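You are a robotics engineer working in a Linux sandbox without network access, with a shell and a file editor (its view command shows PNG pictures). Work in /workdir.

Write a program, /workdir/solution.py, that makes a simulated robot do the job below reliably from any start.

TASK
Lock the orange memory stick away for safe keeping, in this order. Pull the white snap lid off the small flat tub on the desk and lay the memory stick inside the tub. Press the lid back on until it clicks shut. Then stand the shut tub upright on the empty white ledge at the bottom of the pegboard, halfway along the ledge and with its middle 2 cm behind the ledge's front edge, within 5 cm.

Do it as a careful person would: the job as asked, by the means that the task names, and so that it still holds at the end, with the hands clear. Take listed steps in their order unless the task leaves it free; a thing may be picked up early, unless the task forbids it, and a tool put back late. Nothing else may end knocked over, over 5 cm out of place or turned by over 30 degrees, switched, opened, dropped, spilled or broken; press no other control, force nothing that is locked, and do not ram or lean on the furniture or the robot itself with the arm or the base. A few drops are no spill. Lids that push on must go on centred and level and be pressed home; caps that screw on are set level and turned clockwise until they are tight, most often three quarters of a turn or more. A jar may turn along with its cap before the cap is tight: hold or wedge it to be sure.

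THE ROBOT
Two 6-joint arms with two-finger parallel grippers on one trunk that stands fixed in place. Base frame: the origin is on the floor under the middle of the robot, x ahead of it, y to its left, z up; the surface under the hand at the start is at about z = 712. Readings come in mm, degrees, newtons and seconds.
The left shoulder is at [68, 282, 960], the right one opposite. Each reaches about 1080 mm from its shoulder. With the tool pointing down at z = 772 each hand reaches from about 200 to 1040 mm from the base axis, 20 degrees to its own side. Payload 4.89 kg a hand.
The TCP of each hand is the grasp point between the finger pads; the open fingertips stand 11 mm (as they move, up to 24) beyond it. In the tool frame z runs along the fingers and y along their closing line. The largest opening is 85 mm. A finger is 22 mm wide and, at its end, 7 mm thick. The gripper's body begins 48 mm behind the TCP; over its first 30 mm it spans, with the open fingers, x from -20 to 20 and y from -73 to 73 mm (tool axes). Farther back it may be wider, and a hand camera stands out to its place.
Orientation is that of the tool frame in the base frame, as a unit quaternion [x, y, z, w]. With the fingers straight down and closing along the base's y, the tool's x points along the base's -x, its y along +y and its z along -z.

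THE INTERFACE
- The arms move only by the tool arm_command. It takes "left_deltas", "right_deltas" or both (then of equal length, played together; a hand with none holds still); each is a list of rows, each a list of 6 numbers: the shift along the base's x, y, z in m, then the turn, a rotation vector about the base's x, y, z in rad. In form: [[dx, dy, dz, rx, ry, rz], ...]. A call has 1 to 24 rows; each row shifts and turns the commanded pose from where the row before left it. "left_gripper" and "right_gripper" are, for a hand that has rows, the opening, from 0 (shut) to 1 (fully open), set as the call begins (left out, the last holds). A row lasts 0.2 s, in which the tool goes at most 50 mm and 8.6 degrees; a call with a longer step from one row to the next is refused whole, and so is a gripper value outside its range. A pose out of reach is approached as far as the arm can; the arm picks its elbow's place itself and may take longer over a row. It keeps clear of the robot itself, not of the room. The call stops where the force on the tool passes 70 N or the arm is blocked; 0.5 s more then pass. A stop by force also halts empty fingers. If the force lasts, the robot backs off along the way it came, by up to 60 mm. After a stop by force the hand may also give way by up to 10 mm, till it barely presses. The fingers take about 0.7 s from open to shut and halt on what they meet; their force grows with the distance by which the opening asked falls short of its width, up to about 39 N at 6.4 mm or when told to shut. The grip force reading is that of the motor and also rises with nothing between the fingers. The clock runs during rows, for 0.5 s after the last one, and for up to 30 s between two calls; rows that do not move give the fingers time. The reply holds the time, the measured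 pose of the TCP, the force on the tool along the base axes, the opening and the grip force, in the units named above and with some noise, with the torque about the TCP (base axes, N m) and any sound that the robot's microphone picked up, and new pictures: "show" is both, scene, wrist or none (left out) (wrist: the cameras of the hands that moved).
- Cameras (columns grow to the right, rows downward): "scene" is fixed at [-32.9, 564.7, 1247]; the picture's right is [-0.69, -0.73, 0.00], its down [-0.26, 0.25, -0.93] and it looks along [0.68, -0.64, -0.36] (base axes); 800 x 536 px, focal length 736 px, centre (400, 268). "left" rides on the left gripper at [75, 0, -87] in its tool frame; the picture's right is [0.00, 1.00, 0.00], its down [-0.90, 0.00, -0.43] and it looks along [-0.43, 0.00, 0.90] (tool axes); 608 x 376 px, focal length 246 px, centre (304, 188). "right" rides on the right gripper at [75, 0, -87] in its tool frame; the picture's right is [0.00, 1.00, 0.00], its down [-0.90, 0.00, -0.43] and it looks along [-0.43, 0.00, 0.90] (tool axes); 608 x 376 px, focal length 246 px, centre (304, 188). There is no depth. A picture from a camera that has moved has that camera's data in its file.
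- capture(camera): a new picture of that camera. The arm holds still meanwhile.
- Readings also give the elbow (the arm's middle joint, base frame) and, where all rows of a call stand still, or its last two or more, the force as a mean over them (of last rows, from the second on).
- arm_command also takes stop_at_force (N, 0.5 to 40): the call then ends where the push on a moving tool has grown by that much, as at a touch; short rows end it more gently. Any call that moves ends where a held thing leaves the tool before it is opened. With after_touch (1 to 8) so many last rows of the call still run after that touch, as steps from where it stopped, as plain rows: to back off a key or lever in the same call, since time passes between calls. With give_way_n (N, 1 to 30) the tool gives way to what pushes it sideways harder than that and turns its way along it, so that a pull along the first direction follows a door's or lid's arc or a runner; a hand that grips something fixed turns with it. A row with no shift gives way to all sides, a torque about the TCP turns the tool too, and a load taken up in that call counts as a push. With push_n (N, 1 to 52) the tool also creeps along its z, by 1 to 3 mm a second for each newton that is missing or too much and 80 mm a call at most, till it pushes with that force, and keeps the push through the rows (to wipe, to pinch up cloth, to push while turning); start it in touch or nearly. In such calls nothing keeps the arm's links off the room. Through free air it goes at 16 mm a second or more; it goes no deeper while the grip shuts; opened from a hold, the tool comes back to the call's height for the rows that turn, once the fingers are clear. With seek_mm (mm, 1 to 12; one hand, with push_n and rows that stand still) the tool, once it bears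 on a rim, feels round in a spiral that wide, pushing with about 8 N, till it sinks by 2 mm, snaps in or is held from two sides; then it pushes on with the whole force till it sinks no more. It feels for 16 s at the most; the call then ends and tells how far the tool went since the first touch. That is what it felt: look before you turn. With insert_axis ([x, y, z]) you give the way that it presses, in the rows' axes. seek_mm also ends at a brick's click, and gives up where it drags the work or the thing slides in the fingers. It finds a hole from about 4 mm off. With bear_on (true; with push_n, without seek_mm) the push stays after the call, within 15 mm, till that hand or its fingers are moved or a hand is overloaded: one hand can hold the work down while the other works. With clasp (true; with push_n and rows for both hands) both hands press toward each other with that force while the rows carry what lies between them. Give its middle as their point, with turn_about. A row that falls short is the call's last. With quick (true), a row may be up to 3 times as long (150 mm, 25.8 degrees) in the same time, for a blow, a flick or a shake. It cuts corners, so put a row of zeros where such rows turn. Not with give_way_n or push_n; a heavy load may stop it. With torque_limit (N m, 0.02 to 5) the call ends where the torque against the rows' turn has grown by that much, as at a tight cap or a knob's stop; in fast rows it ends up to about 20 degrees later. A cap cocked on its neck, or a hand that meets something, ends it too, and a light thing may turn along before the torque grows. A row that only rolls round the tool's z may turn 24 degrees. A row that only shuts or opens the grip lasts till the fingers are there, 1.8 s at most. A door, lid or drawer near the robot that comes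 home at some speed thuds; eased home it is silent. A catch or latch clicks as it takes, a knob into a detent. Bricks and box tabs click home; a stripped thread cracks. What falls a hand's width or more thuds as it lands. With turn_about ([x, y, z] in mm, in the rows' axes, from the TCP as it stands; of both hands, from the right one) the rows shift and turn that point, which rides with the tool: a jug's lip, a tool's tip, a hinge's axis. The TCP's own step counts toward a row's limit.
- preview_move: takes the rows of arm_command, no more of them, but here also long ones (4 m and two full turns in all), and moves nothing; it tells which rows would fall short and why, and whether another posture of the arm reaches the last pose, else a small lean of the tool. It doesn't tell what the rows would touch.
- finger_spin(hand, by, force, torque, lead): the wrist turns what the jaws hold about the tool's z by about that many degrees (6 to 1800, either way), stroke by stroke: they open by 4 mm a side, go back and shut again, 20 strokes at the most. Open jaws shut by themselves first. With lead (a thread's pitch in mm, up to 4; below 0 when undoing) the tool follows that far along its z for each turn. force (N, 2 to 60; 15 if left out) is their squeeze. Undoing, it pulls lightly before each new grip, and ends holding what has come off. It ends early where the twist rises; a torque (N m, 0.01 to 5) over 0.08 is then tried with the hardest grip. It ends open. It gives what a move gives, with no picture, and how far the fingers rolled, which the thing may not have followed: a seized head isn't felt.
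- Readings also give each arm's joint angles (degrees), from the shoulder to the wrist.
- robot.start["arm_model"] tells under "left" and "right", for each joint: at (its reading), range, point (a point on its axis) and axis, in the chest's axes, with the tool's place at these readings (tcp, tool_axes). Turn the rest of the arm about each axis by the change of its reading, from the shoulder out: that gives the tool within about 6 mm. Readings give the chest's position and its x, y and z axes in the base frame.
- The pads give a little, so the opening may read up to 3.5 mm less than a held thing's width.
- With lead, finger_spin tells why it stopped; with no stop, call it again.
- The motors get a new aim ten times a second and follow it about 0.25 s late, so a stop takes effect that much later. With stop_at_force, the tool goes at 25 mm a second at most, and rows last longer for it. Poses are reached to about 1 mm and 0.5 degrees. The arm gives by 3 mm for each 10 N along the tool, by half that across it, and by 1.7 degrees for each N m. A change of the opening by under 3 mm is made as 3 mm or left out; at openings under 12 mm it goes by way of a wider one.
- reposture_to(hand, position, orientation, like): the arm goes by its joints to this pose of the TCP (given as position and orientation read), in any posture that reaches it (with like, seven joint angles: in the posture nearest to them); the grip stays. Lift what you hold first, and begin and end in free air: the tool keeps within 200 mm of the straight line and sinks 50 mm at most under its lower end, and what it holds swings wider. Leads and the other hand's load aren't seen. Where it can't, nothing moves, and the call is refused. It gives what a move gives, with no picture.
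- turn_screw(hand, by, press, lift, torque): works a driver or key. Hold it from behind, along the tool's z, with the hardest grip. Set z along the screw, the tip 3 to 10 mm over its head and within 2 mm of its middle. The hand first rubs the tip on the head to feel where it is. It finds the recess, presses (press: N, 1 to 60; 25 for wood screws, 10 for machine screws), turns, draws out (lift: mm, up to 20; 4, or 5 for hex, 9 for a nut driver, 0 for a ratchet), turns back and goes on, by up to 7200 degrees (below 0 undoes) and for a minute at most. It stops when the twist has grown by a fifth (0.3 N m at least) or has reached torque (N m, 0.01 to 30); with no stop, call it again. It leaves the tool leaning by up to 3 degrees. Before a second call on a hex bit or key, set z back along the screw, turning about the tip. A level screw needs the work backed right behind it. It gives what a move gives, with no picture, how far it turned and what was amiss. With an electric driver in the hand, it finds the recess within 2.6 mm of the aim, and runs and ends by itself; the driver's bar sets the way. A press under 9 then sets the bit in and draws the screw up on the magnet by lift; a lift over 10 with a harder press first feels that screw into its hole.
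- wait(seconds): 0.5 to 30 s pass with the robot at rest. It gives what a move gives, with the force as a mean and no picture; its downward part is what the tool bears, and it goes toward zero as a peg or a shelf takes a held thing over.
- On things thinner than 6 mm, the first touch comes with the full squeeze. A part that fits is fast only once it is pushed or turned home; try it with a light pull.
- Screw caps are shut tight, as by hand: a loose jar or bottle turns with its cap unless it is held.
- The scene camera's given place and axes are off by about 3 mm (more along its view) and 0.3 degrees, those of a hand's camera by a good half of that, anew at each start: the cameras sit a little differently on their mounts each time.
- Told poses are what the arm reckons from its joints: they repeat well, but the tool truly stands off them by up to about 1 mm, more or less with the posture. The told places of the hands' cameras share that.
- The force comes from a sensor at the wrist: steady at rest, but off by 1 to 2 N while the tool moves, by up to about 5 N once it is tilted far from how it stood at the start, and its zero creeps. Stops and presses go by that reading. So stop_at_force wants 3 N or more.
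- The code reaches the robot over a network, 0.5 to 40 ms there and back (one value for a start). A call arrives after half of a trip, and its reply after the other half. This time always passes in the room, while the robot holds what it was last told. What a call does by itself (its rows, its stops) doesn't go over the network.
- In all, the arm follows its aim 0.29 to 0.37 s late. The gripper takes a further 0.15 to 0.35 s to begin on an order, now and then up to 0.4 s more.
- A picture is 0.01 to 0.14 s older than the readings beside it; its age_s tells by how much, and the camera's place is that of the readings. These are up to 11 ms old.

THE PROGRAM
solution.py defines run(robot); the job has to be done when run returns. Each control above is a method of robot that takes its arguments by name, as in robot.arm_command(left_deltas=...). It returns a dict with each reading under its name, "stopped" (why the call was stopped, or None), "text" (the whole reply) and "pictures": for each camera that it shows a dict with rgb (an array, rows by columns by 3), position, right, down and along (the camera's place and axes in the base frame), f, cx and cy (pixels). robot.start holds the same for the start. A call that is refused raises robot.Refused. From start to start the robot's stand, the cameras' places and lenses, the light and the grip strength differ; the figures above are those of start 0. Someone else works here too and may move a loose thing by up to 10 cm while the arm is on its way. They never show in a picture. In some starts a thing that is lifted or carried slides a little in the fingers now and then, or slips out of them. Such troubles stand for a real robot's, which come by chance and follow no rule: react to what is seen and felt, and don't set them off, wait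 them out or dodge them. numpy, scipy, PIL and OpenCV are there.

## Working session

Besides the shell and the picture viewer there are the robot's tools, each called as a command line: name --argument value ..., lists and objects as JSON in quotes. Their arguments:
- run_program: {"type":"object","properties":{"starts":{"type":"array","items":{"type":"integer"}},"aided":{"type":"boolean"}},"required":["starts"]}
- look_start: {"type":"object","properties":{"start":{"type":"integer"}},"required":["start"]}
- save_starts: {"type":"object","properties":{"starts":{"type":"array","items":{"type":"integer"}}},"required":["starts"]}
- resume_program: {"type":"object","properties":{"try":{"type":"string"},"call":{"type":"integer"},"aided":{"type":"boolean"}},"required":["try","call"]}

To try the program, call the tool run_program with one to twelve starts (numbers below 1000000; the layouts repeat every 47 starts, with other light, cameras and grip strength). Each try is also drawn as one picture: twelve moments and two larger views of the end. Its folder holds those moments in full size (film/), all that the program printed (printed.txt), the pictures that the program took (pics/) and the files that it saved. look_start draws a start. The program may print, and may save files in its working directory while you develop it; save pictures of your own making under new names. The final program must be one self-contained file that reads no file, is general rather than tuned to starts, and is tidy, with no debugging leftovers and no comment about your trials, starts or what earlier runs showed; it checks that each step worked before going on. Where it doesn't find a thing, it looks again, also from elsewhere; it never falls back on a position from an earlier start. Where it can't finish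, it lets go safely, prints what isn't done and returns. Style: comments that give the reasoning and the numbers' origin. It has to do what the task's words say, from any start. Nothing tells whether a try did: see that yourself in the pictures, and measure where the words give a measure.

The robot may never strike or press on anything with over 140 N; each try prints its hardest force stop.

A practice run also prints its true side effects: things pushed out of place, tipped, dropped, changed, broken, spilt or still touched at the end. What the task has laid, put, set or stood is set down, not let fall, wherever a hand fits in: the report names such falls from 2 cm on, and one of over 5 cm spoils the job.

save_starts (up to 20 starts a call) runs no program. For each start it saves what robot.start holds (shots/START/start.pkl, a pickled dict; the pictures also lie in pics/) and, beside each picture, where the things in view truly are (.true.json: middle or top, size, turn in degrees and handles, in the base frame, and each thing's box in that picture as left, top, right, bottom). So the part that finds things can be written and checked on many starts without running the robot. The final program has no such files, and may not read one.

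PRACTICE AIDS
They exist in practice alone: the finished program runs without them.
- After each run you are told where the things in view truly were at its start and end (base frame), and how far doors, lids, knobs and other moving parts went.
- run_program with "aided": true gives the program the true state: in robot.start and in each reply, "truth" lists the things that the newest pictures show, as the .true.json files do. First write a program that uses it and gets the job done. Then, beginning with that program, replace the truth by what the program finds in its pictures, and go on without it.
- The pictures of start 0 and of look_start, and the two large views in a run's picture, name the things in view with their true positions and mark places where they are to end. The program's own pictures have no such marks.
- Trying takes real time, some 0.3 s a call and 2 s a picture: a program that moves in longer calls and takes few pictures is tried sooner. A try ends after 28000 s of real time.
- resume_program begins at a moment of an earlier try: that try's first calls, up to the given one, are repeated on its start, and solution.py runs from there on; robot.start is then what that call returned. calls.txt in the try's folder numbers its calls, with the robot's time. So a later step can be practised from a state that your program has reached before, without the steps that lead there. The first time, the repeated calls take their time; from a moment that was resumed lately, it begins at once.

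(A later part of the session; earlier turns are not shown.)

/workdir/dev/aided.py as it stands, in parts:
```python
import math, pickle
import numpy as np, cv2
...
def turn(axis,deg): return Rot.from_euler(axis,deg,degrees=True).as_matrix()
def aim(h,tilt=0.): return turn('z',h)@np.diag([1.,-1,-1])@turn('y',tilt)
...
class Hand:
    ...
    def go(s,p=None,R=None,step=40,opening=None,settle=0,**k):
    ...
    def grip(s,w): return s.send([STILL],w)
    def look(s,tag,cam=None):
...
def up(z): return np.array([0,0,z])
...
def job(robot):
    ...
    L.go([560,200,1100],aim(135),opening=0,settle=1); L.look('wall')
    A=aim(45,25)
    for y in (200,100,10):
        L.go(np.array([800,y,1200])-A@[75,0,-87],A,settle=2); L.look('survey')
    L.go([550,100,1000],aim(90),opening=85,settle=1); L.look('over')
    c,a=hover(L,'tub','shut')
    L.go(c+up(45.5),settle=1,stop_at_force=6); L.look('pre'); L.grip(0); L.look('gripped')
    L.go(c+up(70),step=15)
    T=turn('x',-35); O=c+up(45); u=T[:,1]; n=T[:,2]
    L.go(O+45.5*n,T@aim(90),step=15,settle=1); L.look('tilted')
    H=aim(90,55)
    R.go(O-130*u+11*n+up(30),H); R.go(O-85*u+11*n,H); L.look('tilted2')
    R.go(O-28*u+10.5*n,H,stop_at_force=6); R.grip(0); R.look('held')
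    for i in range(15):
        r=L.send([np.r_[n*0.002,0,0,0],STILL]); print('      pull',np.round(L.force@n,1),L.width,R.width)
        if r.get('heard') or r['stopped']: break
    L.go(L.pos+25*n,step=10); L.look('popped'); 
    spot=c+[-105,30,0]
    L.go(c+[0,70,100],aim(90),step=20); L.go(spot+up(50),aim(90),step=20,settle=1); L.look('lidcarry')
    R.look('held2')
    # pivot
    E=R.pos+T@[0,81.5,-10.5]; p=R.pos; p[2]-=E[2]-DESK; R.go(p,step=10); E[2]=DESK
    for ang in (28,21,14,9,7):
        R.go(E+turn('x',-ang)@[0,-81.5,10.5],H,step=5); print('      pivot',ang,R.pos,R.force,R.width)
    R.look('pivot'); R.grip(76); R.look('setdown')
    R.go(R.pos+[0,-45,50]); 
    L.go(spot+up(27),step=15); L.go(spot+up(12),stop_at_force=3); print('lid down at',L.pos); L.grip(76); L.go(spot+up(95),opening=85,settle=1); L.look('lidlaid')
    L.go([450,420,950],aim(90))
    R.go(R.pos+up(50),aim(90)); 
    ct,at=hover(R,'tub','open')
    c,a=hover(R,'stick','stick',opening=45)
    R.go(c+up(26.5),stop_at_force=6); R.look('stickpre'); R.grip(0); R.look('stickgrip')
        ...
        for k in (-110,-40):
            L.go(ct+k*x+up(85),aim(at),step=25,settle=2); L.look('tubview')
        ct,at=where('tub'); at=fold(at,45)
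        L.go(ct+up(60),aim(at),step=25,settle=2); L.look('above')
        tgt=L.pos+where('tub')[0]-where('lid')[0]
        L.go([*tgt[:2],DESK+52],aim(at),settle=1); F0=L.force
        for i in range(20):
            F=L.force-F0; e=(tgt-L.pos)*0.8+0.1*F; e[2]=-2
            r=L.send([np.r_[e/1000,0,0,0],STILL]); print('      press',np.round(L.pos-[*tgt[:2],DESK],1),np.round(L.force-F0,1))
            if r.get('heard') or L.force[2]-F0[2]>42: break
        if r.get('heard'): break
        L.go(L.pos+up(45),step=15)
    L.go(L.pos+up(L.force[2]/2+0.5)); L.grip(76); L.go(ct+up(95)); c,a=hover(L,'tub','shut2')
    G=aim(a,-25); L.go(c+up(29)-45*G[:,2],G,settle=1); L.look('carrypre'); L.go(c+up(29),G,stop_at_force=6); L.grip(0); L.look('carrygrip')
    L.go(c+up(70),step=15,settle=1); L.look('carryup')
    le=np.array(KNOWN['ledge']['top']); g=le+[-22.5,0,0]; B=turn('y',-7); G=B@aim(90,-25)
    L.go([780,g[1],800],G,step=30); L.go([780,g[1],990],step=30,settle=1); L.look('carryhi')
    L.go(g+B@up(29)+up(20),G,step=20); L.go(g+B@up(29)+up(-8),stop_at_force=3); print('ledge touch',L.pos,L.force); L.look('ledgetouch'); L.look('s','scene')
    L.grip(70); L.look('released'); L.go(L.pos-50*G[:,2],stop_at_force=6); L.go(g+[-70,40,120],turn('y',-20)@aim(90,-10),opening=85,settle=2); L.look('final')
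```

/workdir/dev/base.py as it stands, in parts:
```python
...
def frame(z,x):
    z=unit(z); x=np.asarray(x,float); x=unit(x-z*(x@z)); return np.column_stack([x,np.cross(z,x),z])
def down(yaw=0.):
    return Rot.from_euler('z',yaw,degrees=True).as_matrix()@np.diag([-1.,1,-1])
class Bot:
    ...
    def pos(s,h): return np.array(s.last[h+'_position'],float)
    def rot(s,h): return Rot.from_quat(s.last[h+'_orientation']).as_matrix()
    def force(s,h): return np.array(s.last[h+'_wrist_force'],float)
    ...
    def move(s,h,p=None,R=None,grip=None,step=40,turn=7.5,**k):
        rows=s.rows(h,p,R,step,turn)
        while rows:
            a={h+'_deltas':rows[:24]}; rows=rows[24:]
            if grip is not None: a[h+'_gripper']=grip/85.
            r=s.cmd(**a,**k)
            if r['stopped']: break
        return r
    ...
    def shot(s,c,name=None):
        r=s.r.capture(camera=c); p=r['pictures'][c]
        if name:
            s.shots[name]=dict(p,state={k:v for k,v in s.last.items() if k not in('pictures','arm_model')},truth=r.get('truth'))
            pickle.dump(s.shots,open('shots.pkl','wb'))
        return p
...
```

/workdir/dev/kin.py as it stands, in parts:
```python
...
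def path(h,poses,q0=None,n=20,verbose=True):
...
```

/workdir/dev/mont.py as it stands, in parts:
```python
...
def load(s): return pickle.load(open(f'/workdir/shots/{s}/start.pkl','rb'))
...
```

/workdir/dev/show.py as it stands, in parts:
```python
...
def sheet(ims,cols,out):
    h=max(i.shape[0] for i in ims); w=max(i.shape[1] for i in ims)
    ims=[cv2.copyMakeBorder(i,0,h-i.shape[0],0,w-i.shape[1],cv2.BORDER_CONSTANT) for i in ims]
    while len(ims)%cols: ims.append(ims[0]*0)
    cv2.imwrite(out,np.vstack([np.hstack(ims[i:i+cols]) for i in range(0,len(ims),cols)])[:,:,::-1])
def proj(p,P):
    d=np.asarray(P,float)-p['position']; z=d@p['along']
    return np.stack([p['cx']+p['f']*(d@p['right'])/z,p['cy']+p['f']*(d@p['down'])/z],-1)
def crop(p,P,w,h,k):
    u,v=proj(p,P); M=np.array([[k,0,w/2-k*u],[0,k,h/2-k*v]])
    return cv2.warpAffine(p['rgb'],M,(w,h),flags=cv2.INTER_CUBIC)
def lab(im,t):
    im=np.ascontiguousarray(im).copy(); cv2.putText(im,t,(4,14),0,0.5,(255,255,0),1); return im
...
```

```bash
cd /workdir; head -48 runs/010_start1/printed.txt | cut -c1-160; cat > dev/showlog.py <<'E'
import sys; sys.path.insert(0,'/workdir/dev')
from show import *
import glob
def log(run): return pickle.load(open(glob.glob(f'/workdir/runs/{run}*/log.pkl')[0],'rb'))
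if __name__=='__main__':
    L=log(sys.argv[1]); sel=sys.argv[2:]
    ims=[lab(cv2.resize(e['rgb'],(456,282),interpolation=cv2.INTER_AREA),'%d %s'%(i,e['tag'])) for i,e in enumerate(L) if e['tag'] in sel or str(i) in sel]
    sheet(ims,3,'/workdir/v.png')
E
python3 dev/showlog.py 010 survey open filled tubview ledgetouch s released final
```

```text
wall       t4.7 l [ 559.6  200.1 1099.9] w 0.0 tub [550, 0, 724] -90/0 stick [480, -179, 716] 0/90 lid [550, 0, 743] -90/0
survey     t8.3 l [ 777.8  178.4 1089.8] w 0.0 tub [550, 0, 724] -90/0 stick [480, -179, 716] 0/90
survey     t9.9 l [ 777.9   77.5 1089.2] w 0.0 tub [550, 0, 724] -90/0 stick [480, -179, 716] 0/90
survey     t11.6 l [ 777.8  -12.3 1089.9] w 0.0 tub [550, 0, 724] -90/0 stick [480, -179, 716] 0/90
over       t13.8 l [ 550.    99.9 1000.8] w 85.1 tub [550, 0, 724] -90/0 stick [480, -179, 716] 0/90 lid [550, 0, 743] -90/0
shut       t16.1 l [ 5.501e+02 -3.000e-01  8.066e+02] w 85.1 tub [550, 0, 724] -90/0 stick [480, -179, 716] 0/90 lid [550, 0, 743] -90/0
pre        t18.9 l [ 5.505e+02 -1.000e-01  7.572e+02] w 85.1 tub [550, 0, 724] -90/0 stick [480, -179, 716] 0/90 lid [550, 0, 743] -90/0
gripped    t20.9 l [ 5.505e+02 -1.000e-01  7.575e+02] w 62.0 tub [551, 0, 724] -90/0 stick [480, -179, 716] 0/90 lid [551, 0, 743] -90/0
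tilted     t23.8 l [550.5  26.  795. ] w 62.0 tub [551, 7, 768] -90/35 stick [480, -179, 716] 0/90 lid [550, 18, 783] -90/35
tilted2    t27.4 l [550.   25.8 795. ] w 62.0 tub [550, 7, 768] -90/35 stick [480, -179, 716] 0/90 lid [550, 18, 783] -90/35
held       t32.5 r [550.5 -16.7 781. ] w 60.1 tub [550, 7, 768] -90/35 stick [480, -179, 716] 0/90 lid [550, 18, 783] -90/35
      pull -3.9 62.0 60.1
      pull -7.0 62.0 60.1
   heard 35.6 pop
      pull -1.1 62.0 60.1
popped     t36.8 l [550.2  43.8 820.1] w 62.0 tub [550, 7, 767] -90/35 stick [480, -179, 716] 0/90 lid [550, 36, 808] -90/35
lidcarry   t40.7 l [444.8  29.4 762.2] w 62.0 tub [550, 7, 767] -90/35 stick [480, -179, 716] 0/90 lid [445, 31, 749] -90/24
held2      t40.7 r [550.3 -16.8 780.9] w 60.1 tub [550, 7, 767] -90/35 stick [480, -179, 716] 0/90 lid [445, 31, 749] -90/24
      pivot 28 [550.4 -22.5 763.4] [-2.6  5.7 10.9] 60.1
      pivot 21 [551.  -31.5 752.8] [-4.8 -3.3 15.2] 60.1
      pivot 14 [551.  -32.2 741.7] [-2.5 -3.6 13.8] 60.1
      pivot 9 [550.5 -35.  735.5] [-1.8 -2.7 14.1] 60.1
      pivot 7 [550.1 -35.7 732.6] [-1.5 -1.8 14.9] 60.1
pivot      t47.2 r [550.1 -35.7 732.6] w 60.1 tub [550, -3, 734] -90/11 stick [480, -179, 716] 0/90 lid [444, 31, 749] -90/24
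setdown    t48.9 r [550.  -35.8 732.6] w 76.9 tub [550, -5, 724] -90/0 stick [480, -179, 716] 0/90 lid [444, 31, 749] -90/24
lid down at [445.8  30.1 730.5]
lidlaid    t55.0 l [445.4  30.3 807. ] w 85.1 tub [550, -5, 724] -90/0 stick [480, -179, 716] 0/90 lid [445, 31, 718] -90/0
open       t61.5 r [550.6  -5.3 807.5] w 85.1 tub [550, -5, 724] -90/0 stick [480, -179, 716] 0/90 lid [445, 31, 718] -90/0
stick      t63.5 r [ 479.1 -178.7  807. ] w 45.2 tub [550, -5, 724] -90/0 stick [480, -179, 716] 0/90 lid [445, 31, 718] -90/0
stickpre   t66.9 r [ 480.3 -178.8  738.7] w 45.2 tub [550, -5, 724] -90/0 stick [480, -179, 716] 0/90 lid [445, 31, 718] -90/0
stickgrip  t68.3 r [ 480.2 -178.9  738.3] w 18.2 tub [550, -5, 724] -90/0 stick [480, -179, 717] 1/90 lid [445, 31, 718] -90/0
stickup    t69.9 r [ 480.2 -178.9  807.5] w 18.2 tub [550, -5, 724] -90/0 stick [480, -179, 786] 1/90 lid [445, 31, 718] -90/0
opencarry  t72.0 r [550.6  -4.9 806.9] w 18.2 tub [550, -5, 724] -90/0 stick [550, -4, 785] 0/90 lid [445, 31, 718] -90/0
stick down at [549.7  -4.8 742.4]
stickin    t74.8 r [549.7  -4.8 742.4] w 18.2 tub [550, -5, 724] -90/0 stick [549, -4, 720] 0/90 lid [445, 31, 718] -90/0
filled     t79.8 r [550.   -5.6 806.9] w 85.1 tub [585, -9, 724] -84/0 stick [591, -11, 720] -167/90 lid [445, 31, 718] -90/0
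lid        t86.7 l [446.1  31.8 807. ] w 85.1 tub [585, -9, 724] -84/0 stick [591, -11, 720] -167/90 lid [445, 31, 718] -90/0
lidpre     t90.3 l [444.9  31.1 732.7] w 85.1 tub [585, -9, 724] -84/0 stick [591, -11, 720] -167/90 lid [445, 31, 718] -90/0
lidgrip    t92.4 l [444.9  31.1 732.9] w 62.0 tub [585, -9, 724] -84/0 stick [591, -11, 720] -167/90 lid [445, 31, 719] -90/0
lidup      t94.0 l [444.6  31.  796.4] w 62.0 tub [585, -9, 724] -84/0 stick [591, -11, 720] -167/90 lid [445, 31, 782] -90/0
tubview    t96.8 l [ 596.4 -118.3  797. ] w 62.0 tub [585, -9, 724] -84/0 stick [591, -11, 720] -167/90 lid [596, -118, 783] -84/1
tubview    t98.5 l [588.7 -48.6 797. ] w 62.0 tub [585, -9, 724] -84/0 stick [591, -11, 720] -167/90 lid [589, -49, 783] -84/1
above      t99.9 l [585.7  -8.8 772.7] w 62.0 tub [585, -9, 724] -84/0 stick [591, -11, 720] -167/90 lid [586, -9, 759] -84/0
      press [ 0.3  0.2 49.1] [-0.7 -0.4 -0.3]
      press [ 0.1  0.4 47.3] [-0.1  0.1  0.2]
      press [-0.1 -0.6 46.7] [-0.3  0.6  3. ]
      press [ 0.2 -0.6 46.6] [-1.2  1.   6.2]
      press [ 0.4 -0.2 46.5] [-0.9 -1.  10. ]
```

View /workdir/v.png

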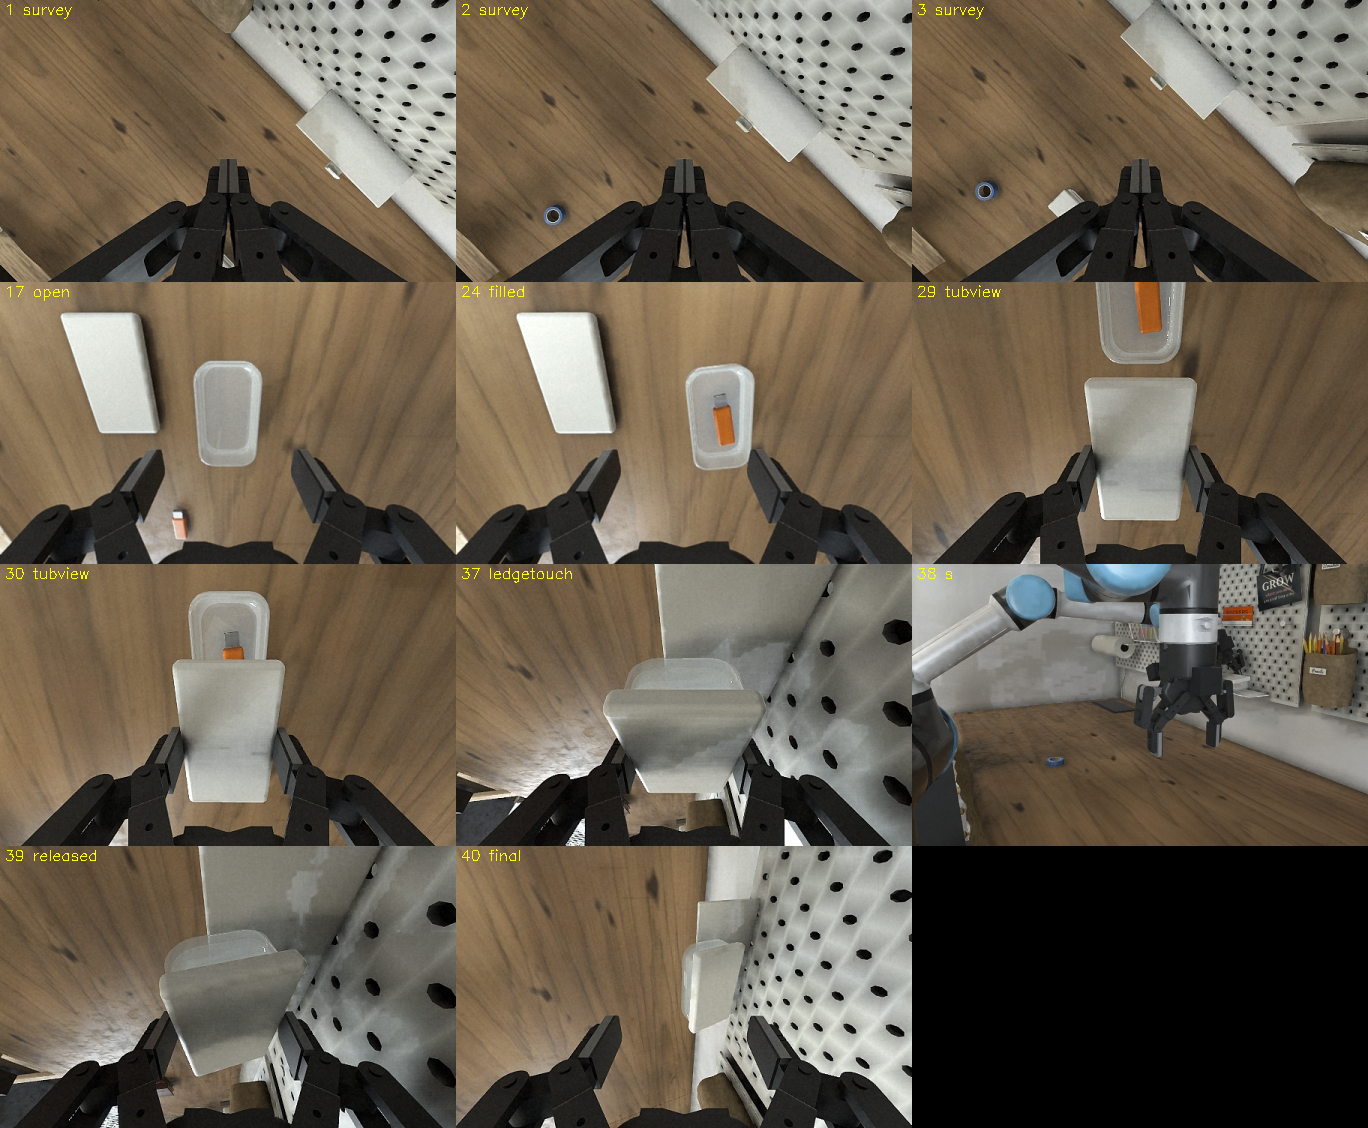

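```bash
cd /workdir/dev; python3 - <<'E'
from show import *
d=pickle.load(open('../runs/007_start0/shots.pkl','rb')); d0=pickle.load(open('../runs/004_start0/shots.pkl','rb'))
ims=[]
for p in (d['d'],d0['ledge1'],d['b'],d0['ledge0']):
    k=2.6 if p is not d['d'] else 3
    im=crop(p,[900,153,916],640,400,k); u,v=proj(p,[900,153,916])
    im=np.clip((im.astype(float)-90)*1.7,0,255).astype(np.uint8)
    for P in [(880.5,51,916),(880.5,255,916),(965.5,51,916),(965.5,255,916),(880.5,153,916)]:
        a=(proj(p,P)-[u,v])*k+[320,200]; cv2.circle(im,tuple(int(round(x)) for x in a),3,(255,0,0),1)
    ims.append(im)
sheet(ims,2,'/workdir/v.png')
E
cat > e6.py <<'E'
def run(robot):
    b=Bot(robot)
    R=Rot.from_euler('y',-12,degrees=True).as_matrix()@down(0)
    b.move('left',[780,153,1000],R,grip=0)
    for x,y in [(872,153),(885,153),(900,153),(920,153),(872,200),(885,200),(900,200),(920,200),(885,120)]:
        tip=np.array([x,y,945.])
        b.move('left',tip-24*R[:,2],R); b.move('left',tip-24*R[:,2]+[0,0,-38],R,stop_at_force=3)
        print((x,y),'tip',np.round(b.pos('left')+24*b.rot('left')[:,2],1),b.force('left'),b.last['stopped'] is not None)
        b.move('left',tip-24*R[:,2],R)
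    b.move('left',[780,153,1000],R)
    # side views of the clip
    for nm,h,t,P in [('v1',-60,80,[800,290,870]),('v2',-60,75,[800,290,890])]:
        a=math.radians(h); x=np.array([math.cos(a),math.sin(a),0]); Rr=frame([0,0,-1],x)@Rot.from_euler('y',t,degrees=True).as_matrix()
        b.move('left',[740,290,950],Rr); b.move('left',P,Rr); b.shot('left',nm)
E
cat base.py e6.py | sed "s/if s.last\['stopped'\]: print.*/pass/" > ../solution.py
```

```text
(no output)
```

View /workdir/v.png

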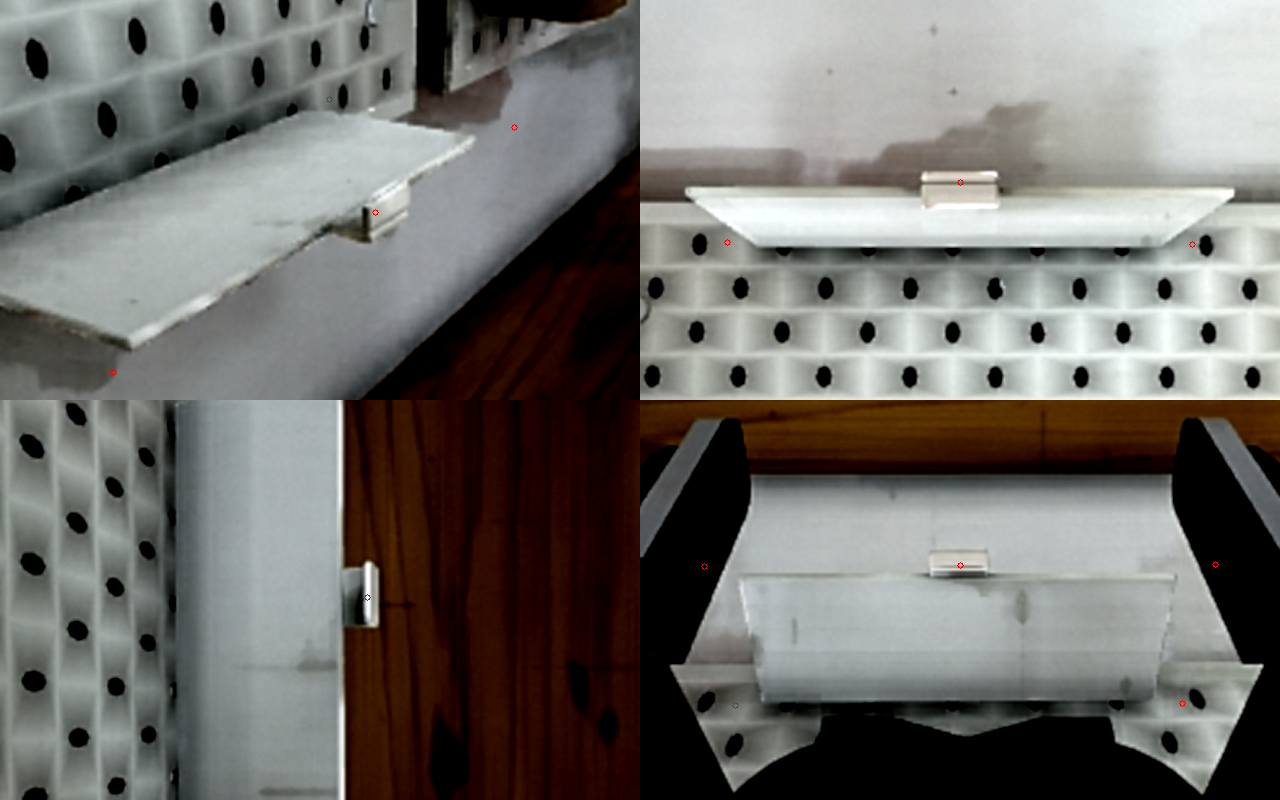

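run_program --starts '[0]' --aided true

```text
start 0: the program ran to its end; ended at 45 s after 35 calls; force stops 0; side effects: none; picture: runs/011_start0/film.png
truly, at the start (base frame, mm): flat clear tub middle [550.0, 100.0, 724.0], turned -90.0 degrees; memory stick middle [480.0, -78.0, 716.0], turned 0.0 degrees; big pegboard ledge top [923.0, 153.0, 916.0], turned -90.0 degrees; coloured pencil middle [910.0, -170.0, 1020.0], turned -146.0 degrees; coloured pencil middle [910.0, -151.0, 1020.0], turned -133.0 degrees; coloured pencil middle [910.0, -134.0, 1020.0], turned -141.0 degrees; coloured pencil middle [916.0, -178.0, 1019.0], turned -155.0 degrees; coloured pencil middle [910.0, -113.0, 1020.0], turned -167.0 degrees; coloured pencil middle [920.0, -147.0, 1020.0], turned -8.0 degrees; coloured pencil middle [917.0, -120.0, 1019.0], turned 117.0 degrees; jute pouch middle [935.0, -148.0, 1258.0], turned -90.0 degrees; coloured pencil middle [923.0, -164.0, 1017.0], turned 143.0 degrees; coloured pencil middle [924.0, -105.0, 1016.0], turned -135.0 degrees; felt pen middle [912.0, -332.0, 1017.0], turned -52.0 degrees; felt pen middle [912.0, -347.0, 1017.0], turned 122.0 degrees; jute pouch middle [935.0, -142.0, 1022.0], turned -90.0 degrees
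truly, at the end (base frame, mm): flat clear tub middle [550.0, 100.0, 724.0], turned -90.0 degrees; memory stick middle [480.0, -78.0, 716.0], turned 0.0 degrees; big pegboard ledge top [923.0, 153.0, 916.0], turned -90.0 degrees; jute pouch middle [935.0, 457.0, 1022.0], turned -90.0 degrees; flat tub lid middle [550.0, 100.0, 743.0], turned -90.0 degrees; coloured pencil middle [910.0, -170.0, 1020.0], turned -146.0 degrees; coloured pencil middle [910.0, -151.0, 1020.0], turned -133.0 degrees; coloured pencil middle [910.0, -134.0, 1020.0], turned -141.0 degrees; coloured pencil middle [916.0, -178.0, 1019.0], turned -155.0 degrees; coloured pencil middle [910.0, -113.0, 1020.0], turned -167.0 degrees; coloured pencil middle [920.0, -147.0, 1020.0], turned -8.0 degrees; spotted washi tape middle [420.0, 300.0, 719.0], turned -90.0 degrees; coloured pencil middle [917.0, -120.0, 1019.0], turned 117.0 degrees; jute pouch middle [935.0, -148.0, 1258.0], turned -90.0 degrees; coloured pencil middle [923.0, -164.0, 1017.0], turned 143.0 degrees; coloured pencil middle [924.0, -105.0, 1016.0], turned -135.0 degrees
(872, 153) tip [872.7 153.4 923.3] [0.6 0.6 0.5] True
(885, 153) tip [885.2 152.4 925.7] [0.4 0.5 0.8] True
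(900, 153) tip [900.1 152.9 918.3] [0.2 0.6 1.3] True
(920, 153) tip [920.  153.3 918.3] [1.2 0.8 1. ] True
(872, 200) tip [872.1 199.9 907.4] [0.6 0.4 0. ] False
(885, 200) tip [884.8 200.  914.7] [0.7 0.2 0.9] True
(900, 200) tip [900.2 199.7 917.9] [0.7 0.5 0.2] True
(920, 200) tip [920.1 200.1 918.3] [0.5 0.7 0.6] True
(885, 120) tip [885.1 119.8 914.6] [0.  0.1 1. ] True
```

```bash
cd /workdir/dev; python3 - <<'E'
s=open('aided.py').read()
s=s.replace("L.go(c+[0,70,100],aim(90),step=20); L.go(spot+up(50)","L.go(c+[0,100,100],aim(90),step=20); L.go(spot+up(100),aim(90),step=20); L.go(spot+up(50)")
s=s.replace("spot=c+[-105,30,0]","spot=c+[115,40,0]")
s=s.replace("T=turn('x',-35)","T=turn('x',-32)").replace("H=aim(90,55)","H=aim(90,58)").replace("(28,21,14,9,7)","(20,10,7)")
i=s.index("    L.grip(70); L.look('released')")
s=s[:i]+'''    L.grip(70); L.look('released'); L.go(L.pos-45*G[:,2],stop_at_force=6)
    P=turn('y',-20)@aim(90,0); tip=lambda x,z: np.array([x,g[1],z])-24*P[:,2]
    L.go(tip(845,990),P,opening=0); L.go(tip(845,935),P,settle=1); L.look('prepush')
    L.go(tip(884,935),P,stop_at_force=5); print('pushed',L.pos,L.force); L.look('pushed')
    L.go(tip(860,935),P); L.go(tip(860,975),P); L.go(tip(910,975),P); L.go(tip(910,945),P,stop_at_force=3); print('top',L.pos+24*L.rot[:,2])
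    L.go(tip(900,990),P)
    L.go(np.array([830,g[1],1150])-A@[75,0,-87],A,settle=2); L.look('final')
'''
s=s.replace("print('      press'","0 and print('      press'").replace("        if r.get('heard'): break\n        L.go(L.pos+up(45)","        print('  press',i,np.round(L.pos-[*tgt[:2],DESK],1),np.round(L.force-F0,1))\n        if r.get('heard'): break\n        L.go(L.pos+up(45)")
s=s.replace("    for i in range(15):\n","    pk=0\n    for i in range(15):\n").replace("print('      pull',np.round(L.force@n,1),L.width,R.width)","pk=min(pk,L.force@n)").replace("    L.go(L.pos+25*n,step=10)","    print('  pull',i,pk,L.width,R.width)\n    L.go(L.pos+25*n,step=10)")
s=s.replace("print('      pivot'","0 and print('      pivot'").replace("import math, pickle","import math, pickle, numpy; numpy.set_printoptions(suppress=True)")
open('aided.py','w').write(s)
E
cp aided.py ../solution.py
```

```text
(no output)
```

run_program --starts '[2,3,4,8,16,17,19,22,28,41]' --aided true

```text
start 2: the program ran to its end; ended at 211 s after 198 calls; force stops 0; side effects: none; picture: runs/012_start2/film.png
truly, at the start (base frame, mm): flat clear tub middle [550.0, 50.0, 724.0], turned -90.0 degrees; memory stick middle [480.0, -128.0, 716.0], turned 0.0 degrees; big pegboard ledge top [923.0, 103.0, 916.0], turned -90.0 degrees; coloured pencil middle [910.0, -184.0, 1020.0], turned -141.0 degrees; coloured pencil middle [910.0, -163.0, 1020.0], turned -167.0 degrees; coloured pencil middle [910.0, -201.0, 1020.0], turned -133.0 degrees; coloured pencil middle [910.0, -220.0, 1020.0], turned -146.0 degrees; coloured pencil middle [917.0, -170.0, 1019.0], turned 117.0 degrees; coloured pencil middle [916.0, -228.0, 1019.0], turned -155.0 degrees; coloured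 pencil middle [923.0, -214.0, 1017.0], turned 143.0 degrees; coloured pencil middle [924.0, -155.0, 1016.0], turned -135.0 degrees; jute pouch middle [935.0, -198.0, 1258.0], turned -90.0 degrees; jute pouch middle [935.0, 407.0, 1022.0], turned -90.0 degrees; jute pouch middle [935.0, -192.0, 1022.0], turned -90.0 degrees; coloured pencil middle [952.0, -203.0, 1022.0], turned 95.0 degrees; coloured pencil middle [954.0, -183.0, 1022.0], turned -10.0 degrees
truly, at the end (base frame, mm): flat clear tub middle [721.0, 86.0, 724.0], turned -89.0 degrees; memory stick middle [517.0, -175.0, 716.0], turned 4.0 degrees; big pegboard ledge top [923.0, 103.0, 916.0], turned -90.0 degrees; sticker pack middle [965.0, 163.0, 1148.0], turned -90.0 degrees; postcard middle [965.0, 9.0, 1222.0], turned -90.0 degrees; jute pouch middle [935.0, -192.0, 1022.0], turned -90.0 degrees; coloured pencil middle [923.0, -214.0, 1017.0], turned 143.0 degrees; coloured pencil middle [952.0, -203.0, 1022.0], turned 95.0 degrees; coloured pencil middle [910.0, -220.0, 1020.0], turned -146.0 degrees; coloured pencil middle [916.0, -228.0, 1019.0], turned -155.0 degrees; drawing compass middle [947.0, 20.0, 1344.0], turned -90.0 degrees; flat tub lid middle [608.0, 15.0, 718.0], turned -91.0 degrees
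, 17, 718] -92/0
  press 19 [ 0.  -0.2 24. ] [-3.1 -0.1 29.9]
tubview    t121.6 l [548.6 -70.7 796.8] w 0.0 tub [548, 39, 724] -90/0 stick [517, -175, 716] 4/90 lid [614, 17, 718] -92/0
tubview    t123.2 l [548.1  -0.8 797.1] w 0.0 tub [548, 39, 724] -90/0 stick [517, -175, 716] 4/90 lid [614, 17, 718] -92/0
above      t124.6 l [547.7  39.  772.3] w 0.0 tub [548, 39, 724] -90/0 stick [517, -175, 716] 4/90 lid [614, 17, 718] -92/0
  press 19 [ 0.1 -0.6 24.1] [-2.  -2.8 28.3]
tubview    t149.2 l [548.  -70.9 797.4] w 0.0 tub [548, 39, 724] -90/0 stick [517, -175, 716] 4/90 lid [614, 17, 718] -92/0
tubview    t150.8 l [547.8  -1.2 796.9] w 0.0 tub [548, 39, 724] -90/0 stick [517, -175, 716] 4/90 lid [614, 17, 718] -92/0
above      t152.2 l [548.2  38.7 772. ] w 0.0 tub [548, 39, 724] -90/0 stick [517, -175, 716] 4/90 lid [614, 17, 718] -92/0
  press 19 [-0.2 -0.5 23.9] [-4.9 -0.8 29.9]
shut2      t179.2 l [547.8  39.6 806.2] w 85.1 tub [548, 39, 724] -90/0 stick [517, -175, 716] 4/90 lid [614, 17, 718] -92/0
carrypre   t180.7 l [548.4  57.5 782.2] w 85.1 tub [548, 39, 724] -90/0 stick [517, -175, 716] 4/90 lid [614, 17, 718] -92/0
carrygrip  t185.1 l [549.   39.3 746.5] w 60.1 tub [549, 39, 724] -91/1 stick [517, -175, 716] 4/90 lid [610, 14, 718] -91/0
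carryup    t186.5 l [547.2  39.5 776. ] w 60.1 tub [547, 39, 754] -91/1 stick [517, -175, 716] 4/90 lid [608, 15, 718] -91/0
   STOP 189.1 left stopped in row 9 (left hand): the held thing left the tool; the commanded pose is now the measured one
carryhi    t191.3 l [780.2 103.9 990.4] w 0.0 tub [721, 86, 724] -89/0 stick [517, -175, 716] 4/90 lid [608, 15, 718] -91/0
ledge touch [897.  102.9 942.9] [0.5 0.8 1.5]
ledgetouch t194.9 l [897.  102.9 942.9] w 0.0 tub [721, 86, 724] -89/0 stick [517, -175, 716] 4/90
s          t194.9 l [897.  102.9 942.9] w 0.0 tub [721, 86, 724] -89/0 stick [517, -175, 716] 4/90 lid [608, 15, 718] -91/0
released   t196.5 l [897.  103.1 942.6] w 70.3 tub [721, 86, 724] -89/0 stick [517, -175, 716] 4/90 lid [608, 15, 718] -91/0
prepush    t201.5 l [836.5 103.5 957.7] w 0.0 tub [721, 86, 724] -89/0 stick [517, -175, 716] 4/90 lid [608, 15, 718] -91/0
pushed [876.  103.4 957.2] [-1.   0.1  0.8]
pushed     t203.7 l [876.  103.4 957.2] w 0.0 tub [721, 86, 724] -89/0 stick [517, -175, 716] 4/90 lid [608, 15, 718] -91/0
top [909.55749679 103.13899169 945.42896714]
final      t211.4 l [ 807.5   80.9 1039.4] w 0.0 tub [721, 86, 724] -89/0 stick [517, -175, 716] 4/90 lid [608, 15, 718] -91/0

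start 3: the program ran to its end; ended at 149 s after 130 calls; force stops 0; side effects: none; picture: runs/012_start3/film.png
truly, at the start (base frame, mm): flat clear tub middle [550.0, 100.0, 724.0], turned -90.0 degrees; memory stick middle [480.0, -78.0, 716.0], turned 0.0 degrees; big pegboard ledge top [923.0, 153.0, 916.0], turned -90.0 degrees; felt pen middle [914.0, 410.0, 1254.0], turned 61.0 degrees
truly, at the end (base frame, mm): flat clear tub middle [922.0, 154.0, 928.0], turned -88.0 degrees; memory stick middle [936.0, 164.0, 929.0], turned -155.0 degrees; big pegboard ledge top [923.0, 153.0, 916.0], turned -90.0 degrees; flat tub lid middle [922.0, 154.0, 948.0], turned -89.0 degrees; sticker pack middle [965.0, 213.0, 1148.0], turned -90.0 degrees; postcard middle [965.0, 59.0, 1222.0], turned -90.0 degrees; coloured pencil middle [924.0, -105.0, 1016.0], turned -135.0 degrees; coloured pencil middle [910.0, -113.0, 1020.0], turned -167.0 degrees; coloured pencil middle [917.0, -120.0, 1019.0], turned 117.0 degrees; coloured pencil middle [910.0, -134.0, 1020.0], turned -141.0 degrees; coloured pencil middle [910.0, -151.0, 1020.0], turned -133.0 degrees; coloured pencil middle [954.0, -133.0, 1022.0], turned -10.0 degrees; jute pouch middle [935.0, -142.0, 1022.0], turned -90.0 degrees; coloured pencil middle [923.0, -164.0, 1017.0], turned 143.0 degrees; coloured pencil middle [952.0, -153.0, 1022.0], turned 95.0 degrees; coloured pencil middle [910.0, -170.0, 1020.0], turned -146.0 degrees
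-90/0
lid        t88.9 l [665.1 142.4 806.7] w 84.7 tub [549, 91, 724] -93/0 stick [562, 100, 725] -114/90 lid [665, 142, 718] -90/0
lidpre     t92.5 l [665.2 142.1 732.4] w 84.7 tub [549, 91, 724] -93/0 stick [562, 100, 725] -114/90 lid [665, 142, 718] -90/0
lidgrip    t94.6 l [665.1 142.1 732.5] w 61.9 tub [549, 91, 724] -93/0 stick [562, 100, 725] -114/90 lid [665, 142, 719] -90/0
lidup      t96.3 l [665.3 142.2 797.6] w 61.9 tub [549, 91, 724] -93/0 stick [562, 100, 725] -114/90 lid [665, 142, 783] -90/0
tubview    t99.2 l [542.3 -18.8 796.3] w 61.9 tub [549, 91, 724] -93/0 stick [562, 100, 725] -114/90 lid [543, -19, 782] -93/1
tubview    t100.8 l [547.3  51.2 797. ] w 61.9 tub [549, 91, 724] -93/0 stick [562, 100, 725] -114/90 lid [547, 51, 783] -94/0
above      t102.3 l [548.7  90.7 771.9] w 61.9 tub [549, 91, 724] -93/0 stick [562, 100, 725] -114/90 lid [549, 91, 758] -93/0
   heard 111.7 snap
  press 7 [ 0.1 -0.1 45.5] [-0.4 -0.9 22.2]
shut2      t116.3 l [549.1  90.6 807.5] w 84.7 tub [548, 91, 724] -92/0 stick [561, 100, 725] -112/90 lid [548, 91, 743] -93/0
carrypre   t117.9 l [550.4 109.3 781.5] w 84.7 tub [548, 91, 724] -92/0 stick [561, 100, 725] -112/90 lid [548, 91, 743] -93/0
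carrygrip  t122.3 l [548.5  91.2 740.8] w 61.7 tub [548, 91, 724] -92/0 stick [562, 100, 725] -175/90 lid [548, 91, 743] -93/0
carryup    t123.7 l [549.8  91.  782.3] w 61.7 tub [550, 91, 766] -92/0 stick [563, 100, 767] -177/90 lid [550, 91, 785] -93/0
carryhi    t128.2 l [779.4 152.4 989.7] w 61.7 tub [781, 152, 973] -89/7 stick [794, 162, 976] 1/90 lid [779, 152, 992] -90/7
ledge touch [897.3 152.9 955.8] [0.1 0.6 1.9]
ledgetouch t131.6 l [897.3 152.9 955.8] w 61.7 tub [899, 153, 939] -88/7 stick [912, 163, 942] 2/90 lid [897, 153, 958] -89/7
s          t131.6 l [897.3 152.9 955.8] w 61.7 tub [899, 153, 939] -88/7 stick [912, 163, 942] 2/90 lid [897, 153, 958] -89/7
released   t132.7 l [897.3 152.9 955.8] w 70.3 tub [898, 153, 933] -88/10 stick [910, 163, 932] -178/90 lid [901, 153, 952] -89/10
prepush    t138.5 l [836.9 152.2 957.5] w 0.0 tub [898, 153, 933] -88/10 stick [910, 163, 932] -178/90 lid [901, 153, 952] -89/10
pushed [875.  153.4 957.4] [-1.3 -0.2 -0.7]
pushed     t140.7 l [875.  153.4 957.4] w 0.0 tub [922, 154, 928] -88/0 stick [936, 164, 929] -160/90 lid [922, 154, 948] -89/0
top [909.95708839 153.04284256 955.06519971]
final      t148.6 l [ 808.2  129.9 1039.9] w 0.0 tub [922, 154, 928] -88/0 stick [936, 164, 929] -155/90 lid [922, 154, 948] -89/0

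start 4: the program ran to its end; ended at 155 s after 132 calls; force stops 0; side effects: none; picture: runs/012_start4/film.png
truly, at the start (base frame, mm): flat clear tub middle [550.0, 0.0, 724.0], turned -90.0 degrees; memory stick middle [480.0, -179.0, 716.0], turned 0.0 degrees; big pegboard ledge top [924.0, 53.0, 916.0], turned -90.0 degrees; coloured pencil middle [910.0, -271.0, 1020.0], turned -146.0 degrees; coloured pencil middle [910.0, -251.0, 1020.0], turned -133.0 degrees; coloured pencil middle [916.0, -278.0, 1019.0], turned -155.0 degrees; coloured pencil middle [910.0, -234.0, 1020.0], turned -141.0 degrees; coloured pencil middle [920.0, -247.0, 1020.0], turned -8.0 degrees; coloured pencil middle [923.0, -264.0, 1017.0], turned 143.0 degrees; coloured pencil middle [910.0, -213.0, 1020.0], turned -167.0 degrees; felt pen middle [912.0, -432.0, 1017.0], turned -52.0 degrees; coloured pencil middle [917.0, -221.0, 1019.0], turned 117.0 degrees; felt pen middle [912.0, -447.0, 1017.0], turned 122.0 degrees; paint brush middle [909.0, -278.0, 1267.0], turned 146.0 degrees; paint brush middle [909.0, -262.0, 1267.0], turned 174.0 degrees; felt pen middle [928.0, -425.0, 1011.0], turned -117.0 degrees
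truly, at the end (base frame, mm): flat clear tub middle [923.0, 53.0, 928.0], turned -90.0 degrees; memory stick middle [927.0, 64.0, 929.0], turned -120.0 degrees; big pegboard ledge top [924.0, 53.0, 916.0], turned -90.0 degrees; flat tub lid middle [923.0, 53.0, 948.0], turned -89.0 degrees; sticker pack middle [966.0, 113.0, 1148.0], turned -90.0 degrees; postcard middle [965.0, -41.0, 1222.0], turned -90.0 degrees; coloured pencil middle [924.0, -206.0, 1016.0], turned -135.0 degrees; coloured pencil middle [910.0, -213.0, 1020.0], turned -167.0 degrees; coloured pencil middle [917.0, -221.0, 1019.0], turned 117.0 degrees; coloured pencil middle [910.0, -234.0, 1020.0], turned -141.0 degrees; coloured pencil middle [920.0, -247.0, 1020.0], turned -8.0 degrees; coloured pencil middle [910.0, -251.0, 1020.0], turned -133.0 degrees; coloured pencil middle [954.0, -233.0, 1022.0], turned -10.0 degrees; jute pouch middle [935.0, -242.0, 1022.0], turned -90.0 degrees; coloured pencil middle [923.0, -264.0, 1017.0], turned 143.0 degrees; coloured pencil middle [952.0, -253.0, 1022.0], turned 95.0 degrees
 3, 725] -119/90 lid [664, 40, 718] -90/0
lidpre     t95.3 l [664.   39.3 733.5] w 84.8 tub [550, -9, 724] -89/0 stick [551, 3, 725] -119/90 lid [664, 40, 718] -90/0
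lidgrip    t97.5 l [664.   39.3 733.6] w 62.0 tub [550, -9, 724] -89/0 stick [551, 3, 725] -119/90 lid [664, 40, 719] -90/0
lidup      t99.2 l [663.8  40.1 796.4] w 62.0 tub [550, -9, 724] -89/0 stick [551, 3, 725] -119/90 lid [664, 41, 781] -90/0
tubview    t102.0 l [ 552.1 -118.7  797.4] w 62.0 tub [550, -9, 724] -89/0 stick [551, 3, 725] -119/90 lid [552, -117, 782] -89/0
tubview    t103.7 l [550.7 -49.3 796.9] w 62.0 tub [550, -9, 724] -89/0 stick [551, 3, 725] -119/90 lid [550, -48, 782] -88/0
above      t105.2 l [549.3  -9.5 771.8] w 62.0 tub [550, -9, 724] -89/0 stick [551, 3, 725] -119/90 lid [549, -8, 757] -89/0
   heard 115.1 snap
  press 7 [ 0.1 -0.4 46.1] [ 0.3  0.8 21.8]
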